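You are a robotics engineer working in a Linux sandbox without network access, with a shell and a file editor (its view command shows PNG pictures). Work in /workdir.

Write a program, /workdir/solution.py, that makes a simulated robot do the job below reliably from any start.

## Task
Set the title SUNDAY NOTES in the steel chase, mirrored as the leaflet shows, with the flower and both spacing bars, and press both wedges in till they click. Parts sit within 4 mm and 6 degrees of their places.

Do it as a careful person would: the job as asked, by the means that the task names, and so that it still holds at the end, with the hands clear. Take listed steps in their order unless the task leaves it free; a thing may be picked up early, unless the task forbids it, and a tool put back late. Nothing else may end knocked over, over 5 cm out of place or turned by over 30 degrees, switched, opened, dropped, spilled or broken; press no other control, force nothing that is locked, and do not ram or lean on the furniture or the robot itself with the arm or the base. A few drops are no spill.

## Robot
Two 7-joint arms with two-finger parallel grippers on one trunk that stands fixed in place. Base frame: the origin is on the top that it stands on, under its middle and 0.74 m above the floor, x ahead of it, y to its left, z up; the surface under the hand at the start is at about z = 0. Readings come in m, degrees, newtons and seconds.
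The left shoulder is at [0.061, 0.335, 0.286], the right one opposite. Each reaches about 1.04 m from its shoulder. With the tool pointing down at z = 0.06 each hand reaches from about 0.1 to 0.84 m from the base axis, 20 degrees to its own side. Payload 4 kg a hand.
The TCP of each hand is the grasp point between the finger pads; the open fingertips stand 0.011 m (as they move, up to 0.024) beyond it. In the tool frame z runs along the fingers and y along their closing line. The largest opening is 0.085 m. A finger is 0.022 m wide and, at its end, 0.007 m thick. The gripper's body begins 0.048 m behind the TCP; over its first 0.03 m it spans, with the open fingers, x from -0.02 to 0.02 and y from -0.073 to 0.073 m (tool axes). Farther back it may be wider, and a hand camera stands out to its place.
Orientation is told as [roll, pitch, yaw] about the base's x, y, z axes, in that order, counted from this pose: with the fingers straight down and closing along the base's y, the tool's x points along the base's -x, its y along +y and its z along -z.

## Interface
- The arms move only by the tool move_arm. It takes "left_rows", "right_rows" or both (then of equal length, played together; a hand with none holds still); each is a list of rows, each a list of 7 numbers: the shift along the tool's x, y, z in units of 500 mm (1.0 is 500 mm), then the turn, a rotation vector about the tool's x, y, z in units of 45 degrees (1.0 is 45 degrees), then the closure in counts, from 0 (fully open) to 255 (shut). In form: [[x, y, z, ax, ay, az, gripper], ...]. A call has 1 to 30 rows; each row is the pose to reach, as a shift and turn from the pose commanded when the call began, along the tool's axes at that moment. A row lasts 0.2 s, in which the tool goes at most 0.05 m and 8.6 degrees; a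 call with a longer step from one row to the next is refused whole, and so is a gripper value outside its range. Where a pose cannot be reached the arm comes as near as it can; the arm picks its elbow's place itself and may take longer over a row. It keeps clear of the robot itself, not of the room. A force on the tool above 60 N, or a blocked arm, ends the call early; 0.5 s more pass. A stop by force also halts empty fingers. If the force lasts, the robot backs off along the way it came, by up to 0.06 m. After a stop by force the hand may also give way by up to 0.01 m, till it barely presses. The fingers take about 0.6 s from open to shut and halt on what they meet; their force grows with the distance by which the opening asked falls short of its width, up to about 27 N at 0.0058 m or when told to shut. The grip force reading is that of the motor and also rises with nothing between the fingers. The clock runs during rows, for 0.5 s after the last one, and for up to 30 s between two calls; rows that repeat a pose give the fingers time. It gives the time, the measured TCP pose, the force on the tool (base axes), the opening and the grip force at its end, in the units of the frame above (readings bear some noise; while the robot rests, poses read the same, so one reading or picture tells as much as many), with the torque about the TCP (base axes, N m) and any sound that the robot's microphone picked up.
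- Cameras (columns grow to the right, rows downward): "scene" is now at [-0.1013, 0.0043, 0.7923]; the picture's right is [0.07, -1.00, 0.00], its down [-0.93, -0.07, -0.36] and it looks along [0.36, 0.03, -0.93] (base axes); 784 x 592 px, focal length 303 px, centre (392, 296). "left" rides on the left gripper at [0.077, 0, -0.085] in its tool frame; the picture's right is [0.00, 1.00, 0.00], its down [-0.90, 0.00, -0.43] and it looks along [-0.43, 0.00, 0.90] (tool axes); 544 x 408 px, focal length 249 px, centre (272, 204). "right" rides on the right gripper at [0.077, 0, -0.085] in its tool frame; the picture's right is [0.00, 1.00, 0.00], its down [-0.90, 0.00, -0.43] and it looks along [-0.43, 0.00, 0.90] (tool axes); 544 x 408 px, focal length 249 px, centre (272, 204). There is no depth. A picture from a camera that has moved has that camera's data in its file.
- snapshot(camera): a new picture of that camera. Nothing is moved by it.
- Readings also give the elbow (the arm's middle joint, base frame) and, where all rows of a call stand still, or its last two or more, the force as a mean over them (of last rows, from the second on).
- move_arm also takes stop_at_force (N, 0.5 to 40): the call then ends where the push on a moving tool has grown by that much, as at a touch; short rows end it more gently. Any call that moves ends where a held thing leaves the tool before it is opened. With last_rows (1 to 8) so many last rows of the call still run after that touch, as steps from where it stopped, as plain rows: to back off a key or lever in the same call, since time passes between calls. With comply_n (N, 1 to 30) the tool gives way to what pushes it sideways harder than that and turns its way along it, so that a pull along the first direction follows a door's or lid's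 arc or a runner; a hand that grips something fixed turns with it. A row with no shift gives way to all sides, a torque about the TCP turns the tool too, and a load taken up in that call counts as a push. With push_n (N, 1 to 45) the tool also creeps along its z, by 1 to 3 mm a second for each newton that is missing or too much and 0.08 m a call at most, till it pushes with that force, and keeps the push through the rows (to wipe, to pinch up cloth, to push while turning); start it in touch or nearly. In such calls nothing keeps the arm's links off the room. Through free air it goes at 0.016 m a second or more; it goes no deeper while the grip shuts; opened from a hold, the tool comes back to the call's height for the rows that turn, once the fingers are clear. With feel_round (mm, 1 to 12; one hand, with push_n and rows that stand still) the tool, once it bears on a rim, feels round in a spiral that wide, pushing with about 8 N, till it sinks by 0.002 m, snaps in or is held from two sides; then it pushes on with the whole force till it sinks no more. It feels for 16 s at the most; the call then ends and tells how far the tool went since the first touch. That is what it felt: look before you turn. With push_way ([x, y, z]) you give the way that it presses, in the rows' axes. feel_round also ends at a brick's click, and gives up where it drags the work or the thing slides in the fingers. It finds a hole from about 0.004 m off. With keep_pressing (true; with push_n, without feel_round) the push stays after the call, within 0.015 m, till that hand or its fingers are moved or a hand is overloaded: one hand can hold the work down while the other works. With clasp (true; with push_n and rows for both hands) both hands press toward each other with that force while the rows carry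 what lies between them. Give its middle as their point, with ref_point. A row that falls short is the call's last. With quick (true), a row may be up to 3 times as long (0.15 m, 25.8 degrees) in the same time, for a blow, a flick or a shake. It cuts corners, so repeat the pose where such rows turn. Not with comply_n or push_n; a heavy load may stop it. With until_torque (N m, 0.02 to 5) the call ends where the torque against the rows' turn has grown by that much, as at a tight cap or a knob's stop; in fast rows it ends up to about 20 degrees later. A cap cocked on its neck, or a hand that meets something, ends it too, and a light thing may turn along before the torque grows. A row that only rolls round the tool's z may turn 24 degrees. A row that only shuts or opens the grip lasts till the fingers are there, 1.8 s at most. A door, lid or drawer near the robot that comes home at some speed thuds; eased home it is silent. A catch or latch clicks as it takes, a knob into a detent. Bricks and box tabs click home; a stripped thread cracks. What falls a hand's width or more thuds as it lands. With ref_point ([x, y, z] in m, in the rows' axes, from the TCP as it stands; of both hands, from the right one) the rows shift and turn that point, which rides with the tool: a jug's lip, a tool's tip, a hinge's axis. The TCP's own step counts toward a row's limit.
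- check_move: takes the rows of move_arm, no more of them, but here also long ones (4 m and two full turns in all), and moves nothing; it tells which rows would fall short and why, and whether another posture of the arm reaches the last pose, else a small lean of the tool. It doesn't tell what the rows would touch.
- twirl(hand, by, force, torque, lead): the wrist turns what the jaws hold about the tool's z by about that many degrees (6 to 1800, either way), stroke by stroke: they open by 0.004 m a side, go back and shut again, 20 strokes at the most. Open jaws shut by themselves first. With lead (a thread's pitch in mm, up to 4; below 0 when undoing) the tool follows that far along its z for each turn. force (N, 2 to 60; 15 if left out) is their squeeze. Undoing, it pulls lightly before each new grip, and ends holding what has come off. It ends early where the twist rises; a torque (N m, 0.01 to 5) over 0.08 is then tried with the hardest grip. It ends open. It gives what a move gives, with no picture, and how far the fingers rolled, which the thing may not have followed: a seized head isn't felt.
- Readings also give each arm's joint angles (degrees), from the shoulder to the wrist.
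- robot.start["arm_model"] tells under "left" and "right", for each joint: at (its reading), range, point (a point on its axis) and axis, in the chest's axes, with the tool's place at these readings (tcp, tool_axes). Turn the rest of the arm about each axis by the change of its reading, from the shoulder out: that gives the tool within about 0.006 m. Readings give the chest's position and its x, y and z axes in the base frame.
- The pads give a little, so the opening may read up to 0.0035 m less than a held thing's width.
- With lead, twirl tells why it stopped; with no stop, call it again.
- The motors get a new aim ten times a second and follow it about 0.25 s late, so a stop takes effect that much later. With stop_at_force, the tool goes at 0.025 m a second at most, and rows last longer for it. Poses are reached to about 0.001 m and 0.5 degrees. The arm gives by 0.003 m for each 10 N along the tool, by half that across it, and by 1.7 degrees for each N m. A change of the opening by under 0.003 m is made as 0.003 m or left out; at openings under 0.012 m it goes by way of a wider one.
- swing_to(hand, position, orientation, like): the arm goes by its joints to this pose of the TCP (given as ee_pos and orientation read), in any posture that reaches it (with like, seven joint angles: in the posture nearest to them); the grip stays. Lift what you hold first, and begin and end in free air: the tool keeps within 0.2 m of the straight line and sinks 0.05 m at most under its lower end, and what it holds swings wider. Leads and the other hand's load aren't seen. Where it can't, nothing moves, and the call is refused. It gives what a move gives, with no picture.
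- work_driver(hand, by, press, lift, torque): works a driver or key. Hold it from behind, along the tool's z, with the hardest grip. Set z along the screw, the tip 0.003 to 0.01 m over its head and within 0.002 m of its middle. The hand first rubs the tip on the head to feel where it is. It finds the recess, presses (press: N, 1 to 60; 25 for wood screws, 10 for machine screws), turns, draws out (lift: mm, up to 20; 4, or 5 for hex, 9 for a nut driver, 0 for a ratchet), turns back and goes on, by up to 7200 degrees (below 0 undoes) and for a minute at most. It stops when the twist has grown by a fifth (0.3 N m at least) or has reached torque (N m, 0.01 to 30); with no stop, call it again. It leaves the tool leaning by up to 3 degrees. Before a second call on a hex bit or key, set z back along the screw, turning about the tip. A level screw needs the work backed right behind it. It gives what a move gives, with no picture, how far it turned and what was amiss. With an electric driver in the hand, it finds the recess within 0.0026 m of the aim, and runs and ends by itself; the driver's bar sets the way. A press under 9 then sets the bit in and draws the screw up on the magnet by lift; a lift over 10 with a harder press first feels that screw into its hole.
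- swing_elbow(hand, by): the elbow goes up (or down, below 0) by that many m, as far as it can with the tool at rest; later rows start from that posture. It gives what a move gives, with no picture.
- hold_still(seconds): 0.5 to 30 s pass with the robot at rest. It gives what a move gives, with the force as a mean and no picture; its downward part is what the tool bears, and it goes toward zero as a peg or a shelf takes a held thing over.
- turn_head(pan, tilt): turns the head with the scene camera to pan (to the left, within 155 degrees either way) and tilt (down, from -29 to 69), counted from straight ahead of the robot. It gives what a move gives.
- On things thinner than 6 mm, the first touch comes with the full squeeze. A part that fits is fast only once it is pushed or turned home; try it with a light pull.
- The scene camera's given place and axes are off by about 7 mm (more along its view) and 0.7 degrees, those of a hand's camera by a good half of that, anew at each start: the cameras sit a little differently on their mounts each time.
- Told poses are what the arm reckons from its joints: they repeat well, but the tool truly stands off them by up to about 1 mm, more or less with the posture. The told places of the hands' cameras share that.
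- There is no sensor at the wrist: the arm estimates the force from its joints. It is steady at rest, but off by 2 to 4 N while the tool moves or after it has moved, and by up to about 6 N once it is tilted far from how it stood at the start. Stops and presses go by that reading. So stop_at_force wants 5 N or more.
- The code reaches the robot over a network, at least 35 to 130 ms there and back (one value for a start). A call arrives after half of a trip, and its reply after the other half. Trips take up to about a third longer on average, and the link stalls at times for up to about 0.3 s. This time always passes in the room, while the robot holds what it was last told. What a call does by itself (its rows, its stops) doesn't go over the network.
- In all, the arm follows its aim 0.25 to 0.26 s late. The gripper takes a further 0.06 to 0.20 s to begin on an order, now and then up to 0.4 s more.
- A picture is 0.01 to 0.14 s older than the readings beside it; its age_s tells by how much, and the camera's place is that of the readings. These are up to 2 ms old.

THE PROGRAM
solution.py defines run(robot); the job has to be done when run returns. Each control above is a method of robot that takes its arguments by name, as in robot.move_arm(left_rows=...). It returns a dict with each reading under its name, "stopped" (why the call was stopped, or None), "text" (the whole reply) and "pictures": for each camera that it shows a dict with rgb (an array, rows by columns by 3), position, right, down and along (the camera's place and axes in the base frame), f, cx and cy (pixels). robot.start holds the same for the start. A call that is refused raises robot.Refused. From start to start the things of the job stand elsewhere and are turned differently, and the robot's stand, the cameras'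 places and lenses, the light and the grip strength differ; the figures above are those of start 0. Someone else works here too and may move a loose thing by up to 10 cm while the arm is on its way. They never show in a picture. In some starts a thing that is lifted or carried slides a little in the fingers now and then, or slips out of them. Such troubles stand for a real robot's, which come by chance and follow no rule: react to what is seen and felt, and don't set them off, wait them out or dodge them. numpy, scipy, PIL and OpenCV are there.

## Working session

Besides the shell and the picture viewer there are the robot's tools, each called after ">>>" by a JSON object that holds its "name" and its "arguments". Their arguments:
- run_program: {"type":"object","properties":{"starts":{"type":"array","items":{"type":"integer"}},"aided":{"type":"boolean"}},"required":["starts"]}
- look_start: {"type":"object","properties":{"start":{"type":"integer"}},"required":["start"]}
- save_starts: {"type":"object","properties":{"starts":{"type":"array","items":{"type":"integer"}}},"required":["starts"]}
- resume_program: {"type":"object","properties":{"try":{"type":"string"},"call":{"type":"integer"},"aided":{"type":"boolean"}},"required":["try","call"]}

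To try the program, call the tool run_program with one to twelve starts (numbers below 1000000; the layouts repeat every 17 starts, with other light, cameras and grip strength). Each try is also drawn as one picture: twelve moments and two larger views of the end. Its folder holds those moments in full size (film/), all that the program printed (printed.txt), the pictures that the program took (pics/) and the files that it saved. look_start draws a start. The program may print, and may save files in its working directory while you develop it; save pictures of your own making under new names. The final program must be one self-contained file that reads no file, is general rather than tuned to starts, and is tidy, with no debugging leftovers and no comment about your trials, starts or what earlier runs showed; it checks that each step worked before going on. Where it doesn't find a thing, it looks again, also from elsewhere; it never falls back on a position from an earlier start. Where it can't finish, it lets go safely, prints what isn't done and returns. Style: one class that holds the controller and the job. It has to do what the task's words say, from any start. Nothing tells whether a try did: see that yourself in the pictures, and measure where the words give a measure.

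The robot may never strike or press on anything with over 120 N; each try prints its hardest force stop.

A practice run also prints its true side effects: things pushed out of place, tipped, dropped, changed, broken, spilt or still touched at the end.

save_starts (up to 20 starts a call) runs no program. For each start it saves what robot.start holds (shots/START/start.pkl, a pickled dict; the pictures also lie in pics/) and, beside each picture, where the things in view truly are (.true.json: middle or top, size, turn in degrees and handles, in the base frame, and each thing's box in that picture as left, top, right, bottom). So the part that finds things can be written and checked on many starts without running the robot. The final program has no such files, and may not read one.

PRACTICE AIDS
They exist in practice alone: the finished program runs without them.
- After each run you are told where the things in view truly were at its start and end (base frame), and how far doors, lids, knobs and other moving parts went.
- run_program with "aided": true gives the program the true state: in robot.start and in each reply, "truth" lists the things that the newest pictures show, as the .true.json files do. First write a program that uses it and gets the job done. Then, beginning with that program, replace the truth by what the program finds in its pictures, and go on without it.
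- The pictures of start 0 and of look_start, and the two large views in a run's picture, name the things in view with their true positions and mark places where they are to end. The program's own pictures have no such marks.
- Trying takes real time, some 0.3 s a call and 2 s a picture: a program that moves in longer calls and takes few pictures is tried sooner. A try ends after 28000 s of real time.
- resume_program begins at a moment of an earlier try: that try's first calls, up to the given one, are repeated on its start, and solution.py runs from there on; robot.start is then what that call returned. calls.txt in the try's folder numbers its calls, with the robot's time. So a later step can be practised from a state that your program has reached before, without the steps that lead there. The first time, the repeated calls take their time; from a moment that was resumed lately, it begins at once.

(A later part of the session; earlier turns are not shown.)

View /workdir/dev/m1.png

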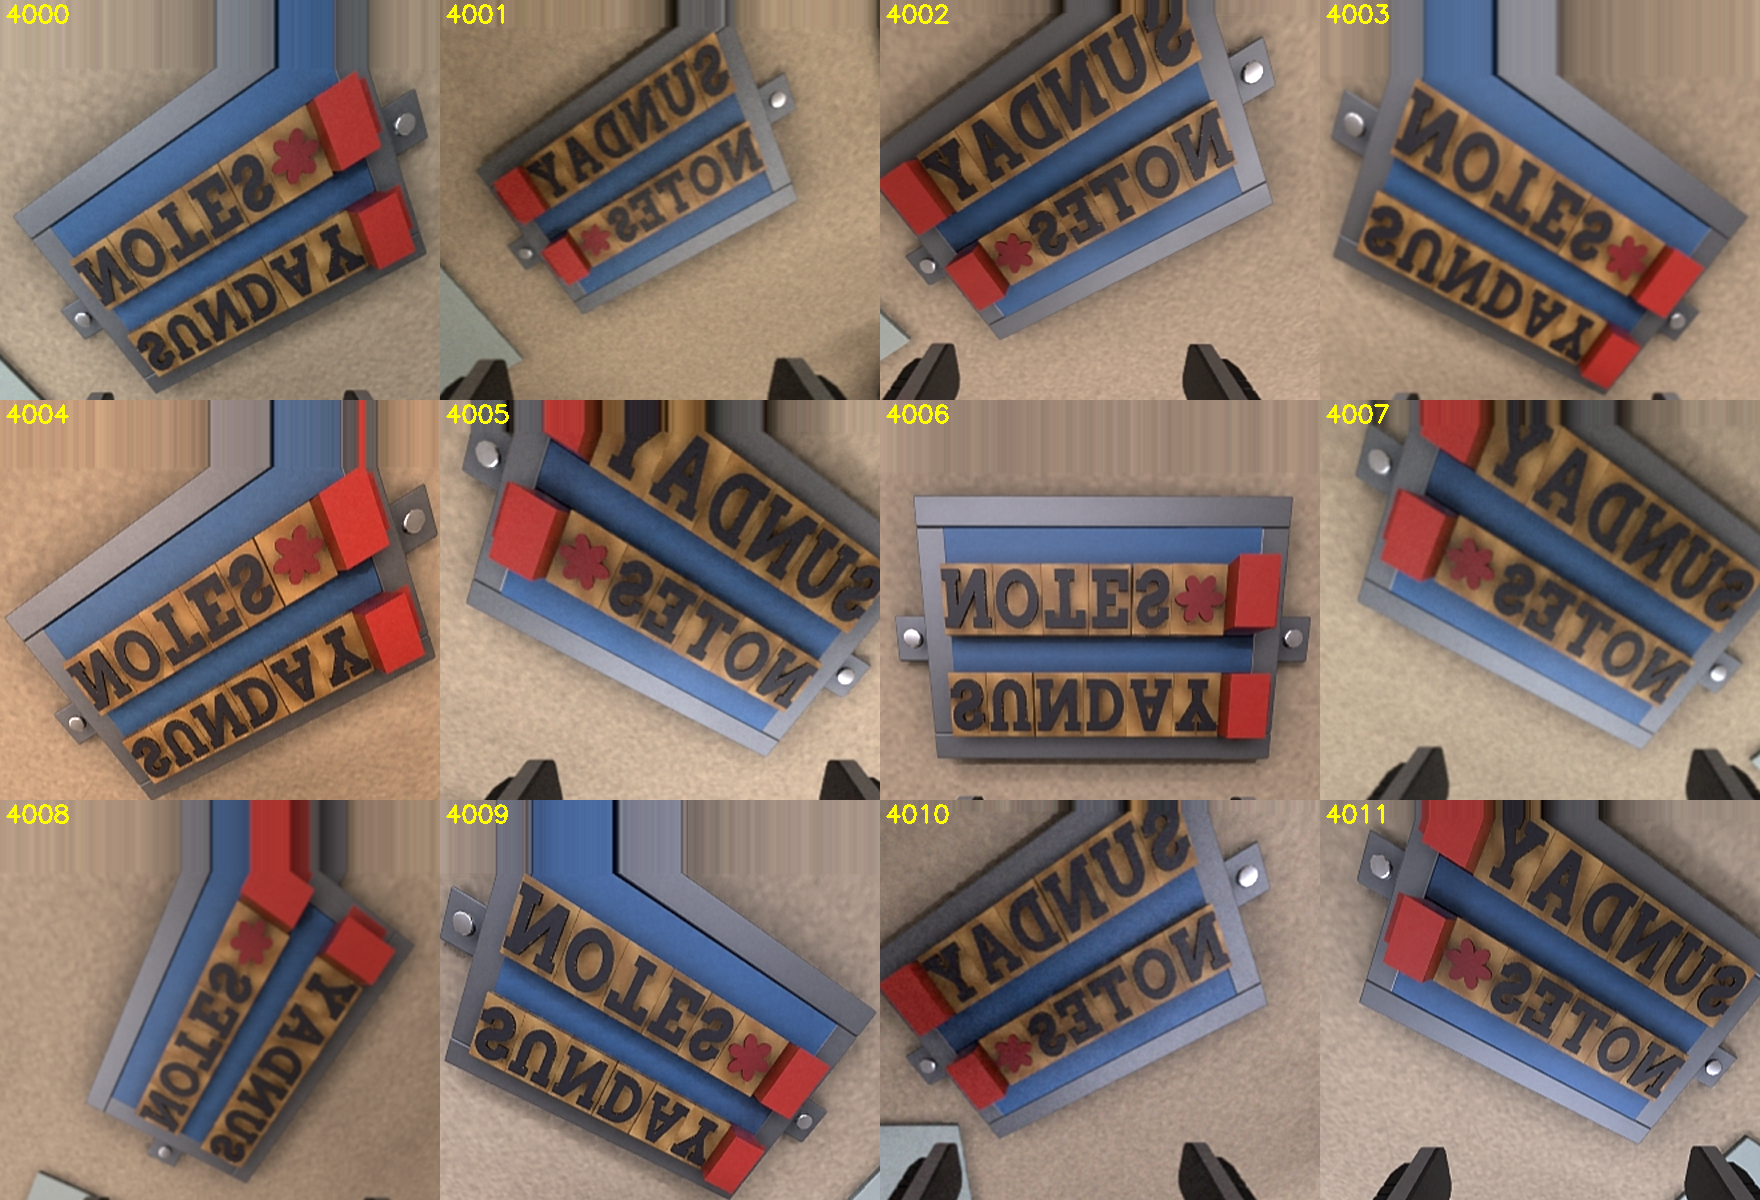

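>>> {"name": "run_program", "arguments": {"starts": [4012,4013,4014,4015,4016,5100,6224,7350,8470,9599,20727,31854]}}

```text
start 4012: the program ran to its end; ended at 810 s after 528 calls; force stops 0; side effects: none; picture: runs/062_start4012/film.png
truly, at the start (base frame, m): letter s block middle [0.333, -0.353, 0.009], turned 76.0 degrees; letter u block middle [0.505, 0.194, 0.012], turned -69.0 degrees; letter n block middle [0.365, -0.081, 0.012], turned -123.0 degrees; letter d block middle [0.448, 0.206, 0.012], turned 96.0 degrees; letter a block middle [0.17, 0.143, 0.012], turned -103.0 degrees; letter y block middle [0.49, -0.057, 0.012], turned -158.0 degrees; spacing bar middle [0.291, 0.188, 0.007], turned -163.0 degrees; letter n block middle [0.512, 0.429, 0.012], turned 119.0 degrees; letter o block middle [0.115, -0.162, 0.012], turned 104.0 degrees; letter t block middle [0.336, -0.196, 0.017], turned 7.0 degrees; letter e block middle [0.468, 0.356, 0.012], turned 88.0 degrees; letter s block middle [0.331, 0.351, 0.017], turned -56.0 degrees; flower block middle [0.256, -0.306, 0.017], turned 19.0 degrees; spacing bar middle [0.474, -0.215, 0.007], turned 132.0 degrees; locking wedge middle [0.188, 0.016, 0.009], turned -130.0 degrees; locking wedge middle [0.517, 0.294, 0.009], turned 154.0 degrees
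truly, at the end (base frame, m): letter s block middle [0.29, 0.073, 0.016], turned -90.0 degrees; letter u block middle [0.34, 0.004, 0.016], turned -90.0 degrees; letter n block middle [0.34, 0.028, 0.016], turned -90.0 degrees; letter d block middle [0.34, 0.051, 0.016], turned -90.0 degrees; letter a block middle [0.34, 0.074, 0.016], turned -90.0 degrees; letter y block middle [0.34, 0.097, 0.016], turned -90.0 degrees; spacing bar middle [0.315, 0.05, 0.011], turned 90.0 degrees; letter n block middle [0.289, -0.015, 0.016], turned -90.0 degrees; letter o block middle [0.29, 0.009, 0.016], turned -90.0 degrees; letter t block middle [0.29, 0.032, 0.016], turned -90.0 degrees; letter e block middle [0.29, 0.053, 0.016], turned -90.0 degrees; letter s block middle [0.34, -0.017, 0.016], turned -90.0 degrees; flower block middle [0.289, 0.095, 0.016], turned 90.0 degrees; spacing bar middle [0.264, 0.05, 0.011], turned 90.0 degrees; locking wedge middle [0.339, 0.118, 0.021], turned -90.0 degrees; locking wedge middle [0.289, 0.118, 0.021], turned -90.0 degrees
The title is set, and both wedges have clicked.

start 4013: the program ran to its end; ended at 772 s after 530 calls; force stops 0; side effects: none; picture: runs/062_start4013/film.png
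truly, at the start (base frame, m): letter s block middle [0.264, -0.196, 0.012], turned 20.0 degrees; letter u block middle [0.225, 0.17, 0.012], turned -74.0 degrees; letter n block middle [0.144, -0.181, 0.012], turned -118.0 degrees; letter d block middle [0.534, 0.401, 0.012], turned 100.0 degrees; letter a block middle [0.398, 0.183, 0.012], turned 122.0 degrees; letter y block middle [0.274, -0.288, 0.012], turned -33.0 degrees; spacing bar middle [0.462, 0.304, 0.007], turned -133.0 degrees; letter n block middle [0.149, 0.01, 0.012], turned 65.0 degrees; letter o block middle [0.312, -0.077, 0.014], turned 30.0 degrees; letter t block middle [0.436, 0.067, 0.012], turned 9.0 degrees; letter e block middle [0.325, 0.446, 0.014], turned -144.0 degrees; letter s block middle [0.152, 0.244, 0.012], turned -128.0 degrees; flower block middle [0.309, -0.353, 0.012], turned -7.0 degrees; spacing bar middle [0.45, -0.049, 0.007], turned 128.0 degrees; locking wedge middle [0.41, 0.126, 0.009], turned -76.0 degrees; locking wedge middle [0.488, 0.145, 0.009], turned 40.0 degrees
truly, at the end (base frame, m): letter s block middle [0.29, 0.073, 0.016], turned -90.0 degrees; letter u block middle [0.34, 0.003, 0.016], turned -90.0 degrees; letter n block middle [0.289, -0.015, 0.016], turned -90.0 degrees; letter d block middle [0.34, 0.05, 0.016], turned -90.0 degrees; letter a block middle [0.34, 0.073, 0.016], turned -90.0 degrees; letter y block middle [0.34, 0.096, 0.016], turned -90.0 degrees; spacing bar middle [0.315, 0.05, 0.011], turned -90.0 degrees; letter n block middle [0.34, 0.027, 0.016], turned -90.0 degrees; letter o block middle [0.289, 0.009, 0.016], turned 90.0 degrees; letter t block middle [0.289, 0.032, 0.016], turned -90.0 degrees; letter e block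 middle [0.289, 0.053, 0.016], turned -90.0 degrees; letter s block middle [0.34, -0.018, 0.016], turned -90.0 degrees; flower block middle [0.29, 0.095, 0.016], turned 90.0 degrees; spacing bar middle [0.264, 0.05, 0.011], turned 90.0 degrees; locking wedge middle [0.339, 0.118, 0.021], turned -90.0 degrees; locking wedge middle [0.289, 0.118, 0.021], turned 90.0 degrees
Trouble: the N is not in the left hand
Trouble: the E is not in the left hand
Trouble: stopped in row 8 (left hand): the held thing left the tool; the commanded pose is now the measured one
The title is set, and both wedges have clicked.

start 4014: the program ran to its end; ended at 908 s after 617 calls; force stops 0; side effects: none; picture: runs/062_start4014/film.png
truly, at the start (base frame, m): letter s block middle [0.214, 0.122, 0.017], turned -32.0 degrees; letter n block middle [0.33, -0.041, 0.017], turned -145.0 degrees; letter d block middle [0.237, 0.453, 0.015], turned -126.0 degrees; letter a block middle [0.361, 0.558, 0.017], turned -109.0 degrees; letter y block middle [0.067, 0.133, 0.012], turned -114.0 degrees; spacing bar middle [0.017, 0.625, 0.007], turned -102.0 degrees; letter n block middle [0.431, 0.582, 0.012], turned -97.0 degrees; letter o block middle [0.185, -0.021, 0.017], turned 95.0 degrees; letter t block middle [0.321, 0.14, 0.015], turned 167.0 degrees; letter e block middle [0.44, 0.36, 0.012], turned -94.0 degrees; flower block middle [0.275, -0.177, 0.012], turned 25.0 degrees; spacing bar middle [0.392, 0.077, 0.007], turned -102.0 degrees; locking wedge middle [0.38, 0.264, 0.009], turned 47.0 degrees; locking wedge middle [0.108, 0.224, 0.009], turned 127.0 degrees; leaflet middle [0.593, 0.358, 0.133], turned -93.0 degrees; type board middle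 [0.289, 0.558, 0.003], turned -98.0 degrees
truly, at the end (base frame, m): letter s block middle [0.29, 0.232, 0.016], turned -90.0 degrees; letter u block middle [0.29, 0.253, 0.016], turned -90.0 degrees; letter n block middle [0.239, 0.236, 0.016], turned -90.0 degrees; letter d block middle [0.29, 0.301, 0.016], turned -90.0 degrees; letter a block middle [0.29, 0.324, 0.016], turned -90.0 degrees; letter y block middle [0.29, 0.347, 0.016], turned -90.0 degrees; spacing bar middle [0.214, 0.3, 0.011], turned 90.0 degrees; letter n block middle [0.29, 0.277, 0.016], turned -90.0 degrees; letter o block middle [0.239, 0.26, 0.016], turned 90.0 degrees; letter t block middle [0.239, 0.283, 0.016], turned -90.0 degrees; letter e block middle [0.239, 0.304, 0.016], turned -90.0 degrees; letter s block middle [0.24, 0.323, 0.016], turned -90.0 degrees; flower block middle [0.24, 0.345, 0.016], turned -90.0 degrees; spacing bar middle [0.264, 0.3, 0.011], turned -90.0 degrees; locking wedge middle [0.239, 0.368, 0.021], turned 90.0 degrees; locking wedge middle [0.289, 0.368, 0.021], turned -90.0 degrees
Trouble: stopped in row 20 (right hand): the held thing left the tool; the commanded pose is now the measured one
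Trouble: stopped in row 14 (right hand): the held thing left the tool; the commanded pose is now the measured one
The title is set, and both wedges have clicked.

start 4015: the program ran to its end; ended at 792 s after 545 calls; force stops 0; side effects: none; picture: runs/062_start4015/film.png
truly, at the start (base frame, m): letter s block middle [0.5, -0.325, 0.012], turned -124.0 degrees; letter u block middle [0.168, 0.219, 0.015], turned 79.0 degrees; letter d block middle [0.171, 0.114, 0.012], turned -81.0 degrees; letter a block middle [0.341, 0.07, 0.012], turned 69.0 degrees; letter y block middle [0.289, -0.232, 0.017], turned -58.0 degrees; spacing bar middle [0.454, 0.316, 0.007], turned 61.0 degrees; letter n block middle [0.459, -0.005, 0.012], turned -130.0 degrees; letter o block middle [0.464, -0.445, 0.012], turned -134.0 degrees; letter t block middle [0.327, -0.009, 0.016], turned -25.0 degrees; letter e block middle [0.416, 0.054, 0.012], turned 50.0 degrees; letter s block middle [0.494, 0.189, 0.012], turned 41.0 degrees; flower block middle [0.394, -0.401, 0.015], turned 99.0 degrees; spacing bar middle [0.459, -0.142, 0.007], turned -58.0 degrees; locking wedge middle [0.442, 0.115, 0.009], turned 79.0 degrees; locking wedge middle [0.198, -0.211, 0.009], turned -103.0 degrees; leaflet middle [0.641, -0.077, 0.133], turned -86.0 degrees
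truly, at the end (base frame, m): letter s block middle [0.29, -0.028, 0.016], turned -90.0 degrees; letter u block middle [0.34, -0.097, 0.016], turned -90.0 degrees; letter n block middle [0.29, -0.115, 0.016], turned -90.0 degrees; letter d block middle [0.34, -0.049, 0.016], turned -90.0 degrees; letter a block middle [0.34, -0.027, 0.016], turned -90.0 degrees; letter y block middle [0.34, -0.003, 0.016], turned -90.0 degrees; spacing bar middle [0.264, -0.05, 0.011], turned -90.0 degrees; letter n block middle [0.34, -0.073, 0.016], turned -90.0 degrees; letter o block middle [0.29, -0.091, 0.016], turned -90.0 degrees; letter t block middle [0.29, -0.068, 0.016], turned -90.0 degrees; letter e block middle [0.29, -0.047, 0.016], turned -90.0 degrees; letter s block middle [0.34, -0.118, 0.016], turned -90.0 degrees; flower block middle [0.29, -0.005, 0.016], turned 90.0 degrees; spacing bar middle [0.315, -0.05, 0.011], turned -90.0 degrees; locking wedge middle [0.289, 0.018, 0.021], turned 90.0 degrees; locking wedge middle [0.339, 0.018, 0.021], turned -90.0 degrees
The title is set, and both wedges have clicked.

start 4016: the program ran to its end; ended at 697 s after 500 calls; force stops 0; side effects: none; picture: runs/062_start4016/film.png
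truly, at the start (base frame, m): letter s block middle [0.04, 0.109, 0.012], turned 32.0 degrees; letter u block middle [0.552, -0.065, 0.012], turned -77.0 degrees; letter n block middle [0.204, 0.02, 0.017], turned -73.0 degrees; letter d block middle [0.912, 0.028, 0.014], turned -61.0 degrees; letter a block middle [0.728, -0.07, 0.012], turned -80.0 degrees; letter y block middle [0.186, -0.068, 0.012], turned 46.0 degrees; spacing bar middle [0.658, 0.248, 0.007], turned 170.0 degrees; letter n block middle [0.813, 0.024, 0.017], turned -166.0 degrees; letter o block middle [0.361, -0.12, 0.012], turned 91.0 degrees; letter t block middle [0.545, -0.147, 0.012], turned 17.0 degrees; letter e block middle [0.745, 0.094, 0.017], turned -132.0 degrees; letter s block middle [0.87, -0.111, 0.012], turned -97.0 degrees; flower block middle [0.106, 0.025, 0.015], turned 114.0 degrees; spacing bar middle [0.359, -0.066, 0.007], turned 5.0 degrees; locking wedge middle [0.198, -0.131, 0.009], turned -134.0 degrees; locking wedge middle [0.616, 0.166, 0.009], turned -36.0 degrees
truly, at the end (base frame, m): letter s block middle [0.432, 0.01, 0.016], turned 180.0 degrees; letter u block middle [0.453, 0.01, 0.016], turned 180.0 degrees; letter n block middle [0.477, 0.01, 0.016], turned 180.0 degrees; letter d block middle [0.5, 0.01, 0.016], turned 180.0 degrees; letter a block middle [0.523, 0.01, 0.016], turned 180.0 degrees; letter y block middle [0.546, 0.01, 0.016], turned 180.0 degrees; spacing bar middle [0.5, 0.086, 0.011], turned 180.0 degrees; letter n block middle [0.436, 0.061, 0.016], turned 180.0 degrees; letter o block middle [0.459, 0.06, 0.016], turned 180.0 degrees; letter t block middle [0.482, 0.06, 0.016], turned 180.0 degrees; letter e block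 middle [0.503, 0.06, 0.016], turned 180.0 degrees; letter s block middle [0.523, 0.06, 0.016], turned 180.0 degrees; flower block middle [0.545, 0.06, 0.016], turned -180.0 degrees; spacing bar middle [0.5, 0.035, 0.011], turned 0.0 degrees; locking wedge middle [0.568, 0.061, 0.021], turned 180.0 degrees; locking wedge middle [0.568, 0.011, 0.021], turned 1.0 degrees
The title is set, and both wedges have clicked.

start 5100: the program ran to its end; ended at 810 s after 548 calls; force stops 0; side effects: none; picture: runs/062_start5100/film.png
truly, at the start (base frame, m): letter s block middle [0.333, -0.353, 0.009], turned 76.0 degrees; letter u block middle [0.505, 0.194, 0.012], turned -69.0 degrees; letter n block middle [0.365, -0.082, 0.012], turned -123.0 degrees; letter d block middle [0.448, 0.206, 0.012], turned 96.0 degrees; letter a block middle [0.17, 0.143, 0.012], turned -103.0 degrees; letter y block middle [0.49, -0.057, 0.012], turned -158.0 degrees; spacing bar middle [0.291, 0.188, 0.007], turned -163.0 degrees; letter n block middle [0.512, 0.429, 0.012], turned 119.0 degrees; letter o block middle [0.115, -0.163, 0.012], turned 104.0 degrees; letter t block middle [0.336, -0.196, 0.017], turned 6.0 degrees; letter e block middle [0.468, 0.355, 0.012], turned 88.0 degrees; letter s block middle [0.331, 0.351, 0.017], turned -56.0 degrees; flower block middle [0.256, -0.306, 0.017], turned 19.0 degrees; spacing bar middle [0.474, -0.216, 0.007], turned 132.0 degrees; locking wedge middle [0.188, 0.016, 0.009], turned -130.0 degrees; locking wedge middle [0.518, 0.293, 0.009], turned 154.0 degrees
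truly, at the end (base frame, m): letter s block middle [0.29, 0.072, 0.016], turned -90.0 degrees; letter u block middle [0.34, 0.003, 0.016], turned -90.0 degrees; letter n block middle [0.34, 0.027, 0.016], turned -90.0 degrees; letter d block middle [0.34, 0.051, 0.016], turned -90.0 degrees; letter a block middle [0.34, 0.074, 0.016], turned -90.0 degrees; letter y block middle [0.34, 0.097, 0.016], turned -90.0 degrees; spacing bar middle [0.315, 0.05, 0.011], turned 90.0 degrees; letter n block middle [0.29, -0.015, 0.016], turned -90.0 degrees; letter o block middle [0.29, 0.009, 0.016], turned -90.0 degrees; letter t block middle [0.29, 0.032, 0.016], turned -90.0 degrees; letter e block middle [0.29, 0.053, 0.016], turned -90.0 degrees; letter s block middle [0.34, -0.018, 0.016], turned -90.0 degrees; flower block middle [0.29, 0.095, 0.016], turned 90.0 degrees; spacing bar middle [0.264, 0.05, 0.011], turned 90.0 degrees; locking wedge middle [0.339, 0.118, 0.021], turned -90.0 degrees; locking wedge middle [0.289, 0.118, 0.021], turned -90.0 degrees
The title is set, and both wedges have clicked.

start 6224: the program ran to its end; ended at 886 s after 594 calls; force stops 0; side effects: none; picture: runs/062_start6224/film.png
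truly, at the start (base frame, m): letter s block middle [0.214, 0.122, 0.017], turned -32.0 degrees; letter n block middle [0.33, -0.041, 0.017], turned -145.0 degrees; letter d block middle [0.237, 0.453, 0.015], turned -126.0 degrees; letter a block middle [0.361, 0.558, 0.017], turned -109.0 degrees; letter y block middle [0.067, 0.133, 0.012], turned -114.0 degrees; spacing bar middle [0.017, 0.625, 0.007], turned -102.0 degrees; letter n block middle [0.431, 0.582, 0.012], turned -97.0 degrees; letter o block middle [0.185, -0.021, 0.017], turned 95.0 degrees; letter t block middle [0.321, 0.14, 0.015], turned 167.0 degrees; letter e block middle [0.44, 0.36, 0.012], turned -94.0 degrees; flower block middle [0.275, -0.177, 0.012], turned 25.0 degrees; spacing bar middle [0.392, 0.077, 0.007], turned -102.0 degrees; locking wedge middle [0.38, 0.264, 0.009], turned 47.0 degrees; locking wedge middle [0.108, 0.224, 0.009], turned 127.0 degrees; type board middle [0.255, 0.025, 0.003], turned -90.0 degrees; leaflet middle [0.593, 0.358, 0.133], turned -93.0 degrees
truly, at the end (base frame, m): letter s block middle [0.29, 0.232, 0.016], turned -90.0 degrees; letter u block middle [0.29, 0.253, 0.016], turned -90.0 degrees; letter n block middle [0.24, 0.235, 0.016], turned -90.0 degrees; letter d block middle [0.29, 0.301, 0.016], turned -90.0 degrees; letter a block middle [0.29, 0.323, 0.016], turned -90.0 degrees; letter y block middle [0.29, 0.346, 0.016], turned -90.0 degrees; spacing bar middle [0.214, 0.3, 0.011], turned 90.0 degrees; letter n block middle [0.29, 0.278, 0.016], turned -90.0 degrees; letter o block middle [0.24, 0.259, 0.016], turned 90.0 degrees; letter t block middle [0.24, 0.282, 0.016], turned -90.0 degrees; letter e block middle [0.24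, 0.303, 0.016], turned -90.0 degrees; letter s block middle [0.24, 0.322, 0.016], turned -90.0 degrees; flower block middle [0.24, 0.345, 0.016], turned -90.0 degrees; spacing bar middle [0.265, 0.3, 0.011], turned 90.0 degrees; locking wedge middle [0.239, 0.368, 0.021], turned 90.0 degrees; locking wedge middle [0.289, 0.368, 0.021], turned -90.0 degrees
Trouble: stopped in row 20 (right hand): the held thing left the tool; the commanded pose is now the measured one
The title is set, and both wedges have clicked.

start 7350: the program ran to its end; ended at 955 s after 660 calls; force stops 0; side effects: none; picture: runs/062_start7350/film.png
truly, at the start (base frame, m): letter s block middle [0.137, 0.055, 0.012], turned -140.0 degrees; letter u block middle [0.194, 0.253, 0.012], turned 152.0 degrees; letter n block middle [0.169, -0.21, 0.012], turned -96.0 degrees; letter y block middle [0.58, -0.149, 0.012], turned 9.0 degrees; spacing bar middle [0.52, 0.448, 0.007], turned -129.0 degrees; letter n block middle [0.262, 0.358, 0.017], turned 108.0 degrees; letter o block middle [0.318, -0.135, 0.017], turned -45.0 degrees; letter t block middle [0.136, 0.123, 0.012], turned 155.0 degrees; letter e block middle [0.299, 0.159, 0.016], turned 113.0 degrees; letter s block middle [0.186, 0.317, 0.012], turned 63.0 degrees; flower block middle [0.152, -0.125, 0.012], turned -64.0 degrees; spacing bar middle [0.433, -0.254, 0.007], turned -114.0 degrees; locking wedge middle [0.429, 0.101, 0.009], turned -176.0 degrees; locking wedge middle [0.405, 0.212, 0.009], turned 96.0 degrees; type board middle [0.305, 0.425, 0.003], turned -90.0 degrees; leaflet middle [0.609, 0.116, 0.133], turned -103.0 degrees
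truly, at the end (base frame, m): letter s block middle [0.29, 0.173, 0.016], turned -90.0 degrees; letter u block middle [0.34, 0.104, 0.016], turned -90.0 degrees; letter n block middle [0.29, 0.086, 0.016], turned -90.0 degrees; letter d block middle [0.34, 0.151, 0.016], turned -90.0 degrees; letter a block middle [0.34, 0.174, 0.016], turned -90.0 degrees; letter y block middle [0.339, 0.197, 0.016], turned -90.0 degrees; spacing bar middle [0.315, 0.15, 0.011], turned -90.0 degrees; letter n block middle [0.34, 0.128, 0.016], turned -90.0 degrees; letter o block middle [0.29, 0.109, 0.016], turned -90.0 degrees; letter t block middle [0.29, 0.132, 0.016], turned -90.0 degrees; letter e block middle [0.29, 0.153, 0.016], turned -90.0 degrees; letter s block middle [0.34, 0.082, 0.016], turned -90.0 degrees; flower block middle [0.289, 0.195, 0.016], turned -90.0 degrees; spacing bar middle [0.264, 0.15, 0.011], turned -90.0 degrees; locking wedge middle [0.289, 0.218, 0.021], turned 90.0 degrees; locking wedge middle [0.339, 0.218, 0.021], turned 90.0 degrees
Trouble: the A is not in the left hand
The title is set, and both wedges have clicked.

start 8470: the program ran to its end; ended at 1464 s after 830 calls; force stops 0; side effects: none; picture: runs/062_start8470/film.png
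truly, at the start (base frame, m): letter s block middle [0.04, 0.109, 0.012], turned 32.0 degrees; letter u block middle [0.552, -0.065, 0.012], turned -77.0 degrees; letter n block middle [0.204, 0.02, 0.017], turned -73.0 degrees; letter d block middle [0.912, 0.028, 0.014], turned -61.0 degrees; letter a block middle [0.728, -0.07, 0.012], turned -80.0 degrees; letter y block middle [0.186, -0.068, 0.012], turned 46.0 degrees; spacing bar middle [0.658, 0.248, 0.007], turned 170.0 degrees; letter n block middle [0.813, 0.024, 0.017], turned -166.0 degrees; letter o block middle [0.361, -0.12, 0.012], turned 91.0 degrees; letter t block middle [0.545, -0.147, 0.012], turned 17.0 degrees; letter e block middle [0.745, 0.094, 0.017], turned -132.0 degrees; letter s block middle [0.87, -0.111, 0.012], turned -97.0 degrees; flower block middle [0.106, 0.025, 0.015], turned 114.0 degrees; spacing bar middle [0.359, -0.066, 0.007], turned 5.0 degrees; locking wedge middle [0.198, -0.131, 0.009], turned -134.0 degrees; locking wedge middle [0.616, 0.166, 0.009], turned -36.0 degrees
truly, at the end (base frame, m): letter s block middle [0.006, 0.063, 0.009], turned -120.0 degrees; letter u block middle [0.453, 0.01, 0.016], turned 180.0 degrees; letter n block middle [0.436, 0.061, 0.016], turned 180.0 degrees; letter d block middle [0.501, 0.01, 0.016], turned 180.0 degrees; letter a block middle [0.523, 0.01, 0.016], turned 180.0 degrees; letter y block middle [0.547, 0.01, 0.016], turned 180.0 degrees; spacing bar middle [0.658, 0.248, 0.007], turned 170.0 degrees; letter n block middle [0.477, 0.01, 0.016], turned 180.0 degrees; letter o block middle [0.459, 0.06, 0.016], turned 180.0 degrees; letter t block middle [0.482, 0.06, 0.016], turned 180.0 degrees; letter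 e block middle [0.504, 0.06, 0.016], turned -180.0 degrees; letter s block middle [0.432, 0.01, 0.016], turned 180.0 degrees; flower block middle [0.106, 0.025, 0.015], turned 114.0 degrees; spacing bar middle [0.5, 0.035, 0.011], turned 0.0 degrees; locking wedge middle [0.198, -0.131, 0.009], turned -134.0 degrees; locking wedge middle [0.616, 0.166, 0.009], turned -36.0 degrees
Trouble: stopped in row 6 (right hand): the held thing left the tool; the commanded pose is now the measured one
Trouble: stopped in row 10 (right hand): the held thing left the tool; the commanded pose is now the measured one
Trouble: stopped in row 5 (right hand): the held thing left the tool; the commanded pose is now the measured one
Trouble: the right arm has no clear way up
Trouble: the right arm has no clear way up
Trouble: the block is not in the right hand
Trouble: the S is nowhere to be seen
Trouble: the S is nowhere to be seen
Not set: S, flower, spacing bar, wedge, wedge

start 9599: the program ran to its end; ended at 822 s after 560 calls; force stops 0; side effects: none; picture: runs/062_start9599/film.png
truly, at the start (base frame, m): letter s block middle [0.479, -0.058, 0.012], turned 136.0 degrees; letter u block middle [0.083, 0.205, 0.012], turned -23.0 degrees; letter n block middle [0.026, -0.162, 0.012], turned -42.0 degrees; letter d block middle [0.306, 0.424, 0.017], turned 113.0 degrees; letter a block middle [0.213, 0.38, 0.017], turned 5.0 degrees; letter y block middle [0.189, -0.034, 0.017], turned 87.0 degrees; spacing bar middle [0.26, 0.291, 0.007], turned 178.0 degrees; letter n block middle [0.403, 0.503, 0.012], turned -47.0 degrees; letter o block middle [0.139, 0.025, 0.012], turned 28.0 degrees; letter t block middle [0.24, 0.11, 0.016], turned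 167.0 degrees; letter e block middle [0.184, 0.599, 0.012], turned 98.0 degrees; letter s block middle [0.119, 0.141, 0.012], turned 104.0 degrees; flower block middle [0.403, -0.026, 0.012], turned 2.0 degrees; spacing bar middle [0.33, -0.304, 0.007], turned -9.0 degrees; locking wedge middle [0.385, -0.166, 0.009], turned 31.0 degrees; locking wedge middle [0.076, 0.089, 0.009], turned 9.0 degrees
truly, at the end (base frame, m): letter s block middle [0.24, 0.173, 0.016], turned -90.0 degrees; letter u block middle [0.29, 0.104, 0.016], turned -90.0 degrees; letter n block middle [0.239, 0.085, 0.016], turned -90.0 degrees; letter d block middle [0.29, 0.151, 0.016], turned -90.0 degrees; letter a block middle [0.29, 0.173, 0.016], turned -90.0 degrees; letter y block middle [0.29, 0.197, 0.016], turned -90.0 degrees; spacing bar middle [0.265, 0.15, 0.011], turned -90.0 degrees; letter n block middle [0.29, 0.128, 0.016], turned -90.0 degrees; letter o block middle [0.239, 0.109, 0.016], turned 90.0 degrees; letter t block middle [0.24, 0.132, 0.016], turned -90.0 degrees; letter e block middle [0.24, 0.153, 0.016], turned -90.0 degrees; letter s block middle [0.29, 0.082, 0.016], turned -90.0 degrees; flower block middle [0.24, 0.195, 0.016], turned 90.0 degrees; spacing bar middle [0.214, 0.15, 0.011], turned 90.0 degrees; locking wedge middle [0.239, 0.218, 0.021], turned 90.0 degrees; locking wedge middle [0.289, 0.218, 0.021], turned 90.0 degrees
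The title is set, and both wedges have clicked.

start 20727: the program ran to its end; ended at 745 s after 515 calls; force stops 0; side effects: none; picture: runs/062_start20727/film.png
truly, at the start (base frame, m): letter s block middle [0.04, 0.109, 0.012], turned 32.0 degrees; letter u block middle [0.552, -0.065, 0.012], turned -77.0 degrees; letter n block middle [0.204, 0.02, 0.017], turned -73.0 degrees; letter d block middle [0.912, 0.028, 0.014], turned -61.0 degrees; letter a block middle [0.728, -0.07, 0.012], turned -80.0 degrees; letter y block middle [0.186, -0.068, 0.012], turned 46.0 degrees; spacing bar middle [0.658, 0.248, 0.007], turned 170.0 degrees; letter n block middle [0.813, 0.024, 0.017], turned -166.0 degrees; letter o block middle [0.361, -0.12, 0.012], turned 91.0 degrees; letter t block middle [0.545, -0.147, 0.012], turned 17.0 degrees; letter e block middle [0.745, 0.094, 0.017], turned -132.0 degrees; letter s block middle [0.87, -0.111, 0.012], turned -97.0 degrees; flower block middle [0.106, 0.025, 0.015], turned 114.0 degrees; spacing bar middle [0.359, -0.066, 0.007], turned 5.0 degrees; locking wedge middle [0.198, -0.131, 0.009], turned -134.0 degrees; locking wedge middle [0.616, 0.166, 0.009], turned -36.0 degrees
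truly, at the end (base frame, m): letter s block middle [0.432, 0.01, 0.016], turned -180.0 degrees; letter u block middle [0.453, 0.01, 0.016], turned -180.0 degrees; letter n block middle [0.477, 0.01, 0.016], turned -180.0 degrees; letter d block middle [0.5, 0.01, 0.016], turned -180.0 degrees; letter a block middle [0.523, 0.01, 0.016], turned 180.0 degrees; letter y block middle [0.546, 0.01, 0.016], turned -180.0 degrees; spacing bar middle [0.5, 0.086, 0.011], turned 0.0 degrees; letter n block middle [0.435, 0.06, 0.016], turned 180.0 degrees; letter o block middle [0.459, 0.06, 0.016], turned 180.0 degrees; letter t block middle [0.482, 0.06, 0.016], turned 180.0 degrees; letter e block middle [0.504, 0.06, 0.016], turned 180.0 degrees; letter s block middle [0.523, 0.06, 0.016], turned 180.0 degrees; flower block middle [0.545, 0.06, 0.016], turned 0.0 degrees; spacing bar middle [0.5, 0.035, 0.011], turned 0.0 degrees; locking wedge middle [0.568, 0.061, 0.021], turned 180.0 degrees; locking wedge middle [0.568, 0.011, 0.021], turned 0.0 degrees
Trouble: it found no way there; nothing moved
The title is set, and both wedges have clicked.

start 31854: the program ran to its end; ended at 779 s after 495 calls; force stops 0; side effects: none; picture: runs/062_start31854/film.png
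truly, at the start (base frame, m): letter s block middle [0.497, 0.116, 0.012], turned 99.0 degrees; letter u block middle [0.136, 0.181, 0.012], turned 37.0 degrees; letter n block middle [0.198, 0.179, 0.012], turned 81.0 degrees; letter d block middle [0.454, 0.279, 0.012], turned -62.0 degrees; letter a block middle [0.408, 0.21, 0.012], turned 75.0 degrees; letter y block middle [0.11, 0.041, 0.012], turned -57.0 degrees; spacing bar middle [0.433, 0.414, 0.007], turned -95.0 degrees; letter n block middle [0.226, 0.52, 0.017], turned -110.0 degrees; letter o block middle [0.166, 0.098, 0.012], turned 46.0 degrees; letter t block middle [0.527, -0.125, 0.012], turned -139.0 degrees; letter s block middle [0.512, 0.416, 0.012], turned 120.0 degrees; flower block middle [0.4, -0.296, 0.012], turned -107.0 degrees; spacing bar middle [0.437, -0.115, 0.007], turned -90.0 degrees; locking wedge middle [0.485, 0.193, 0.009], turned -62.0 degrees; locking wedge middle [0.481, 0.0, 0.009], turned -84.0 degrees; leaflet middle [0.637, 0.133, 0.133], turned -92.0 degrees
truly, at the end (base frame, m): letter s block middle [0.34, 0.082, 0.016], turned -90.0 degrees; letter u block middle [0.34, 0.103, 0.016], turned -90.0 degrees; letter n block middle [0.34, 0.127, 0.016], turned -90.0 degrees; letter d block middle [0.34, 0.15, 0.016], turned -90.0 degrees; letter a block middle [0.34, 0.173, 0.016], turned -90.0 degrees; letter y block middle [0.34, 0.196, 0.016], turned -90.0 degrees; spacing bar middle [0.265, 0.15, 0.011], turned -90.0 degrees; letter n block middle [0.29, 0.085, 0.016], turned -90.0 degrees; letter o block middle [0.29, 0.109, 0.016], turned 90.0 degrees; letter t block middle [0.29, 0.132, 0.016], turned -90.0 degrees; letter e block middle [0.29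, 0.153, 0.016], turned -90.0 degrees; letter s block middle [0.29, 0.172, 0.016], turned -90.0 degrees; flower block middle [0.289, 0.195, 0.016], turned 90.0 degrees; spacing bar middle [0.315, 0.15, 0.011], turned -90.0 degrees; locking wedge middle [0.339, 0.218, 0.021], turned -90.0 degrees; locking wedge middle [0.481, 0.0, 0.009], turned -84.0 degrees
Trouble: stopped in row 12 (right hand): the held thing left the tool; the commanded pose is now the measured one
Trouble: the right arm has no clear way up
Trouble: the right arm has no clear way up
Trouble: the right arm has no clear way up
Trouble: the right arm has no clear way up
Trouble: the right arm has no clear way up
Trouble: the right arm has no clear way up
Trouble: the right arm has no clear way up
Trouble: the right arm has no clear way up
Trouble: the right arm has no clear way up
Trouble: the right arm has no clear way up
Trouble: the right arm has no clear way up
Trouble: the right arm has no clear way up
Trouble: the right arm has no clear way up
Trouble: the right arm has no clear way up
Trouble: the right arm has no clear way up
Trouble: the right arm has no clear way up
Trouble: the right arm has no clear way up
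Trouble: the right arm has no clear way up
Trouble: the right arm has no clear way up
Trouble: the right arm has no clear way up
Trouble: the right arm has no clear way up
Not set: S, U, N, D, A, Y, spacing bar, N, O, T, E, S, flower, spacing bar, wedge
```

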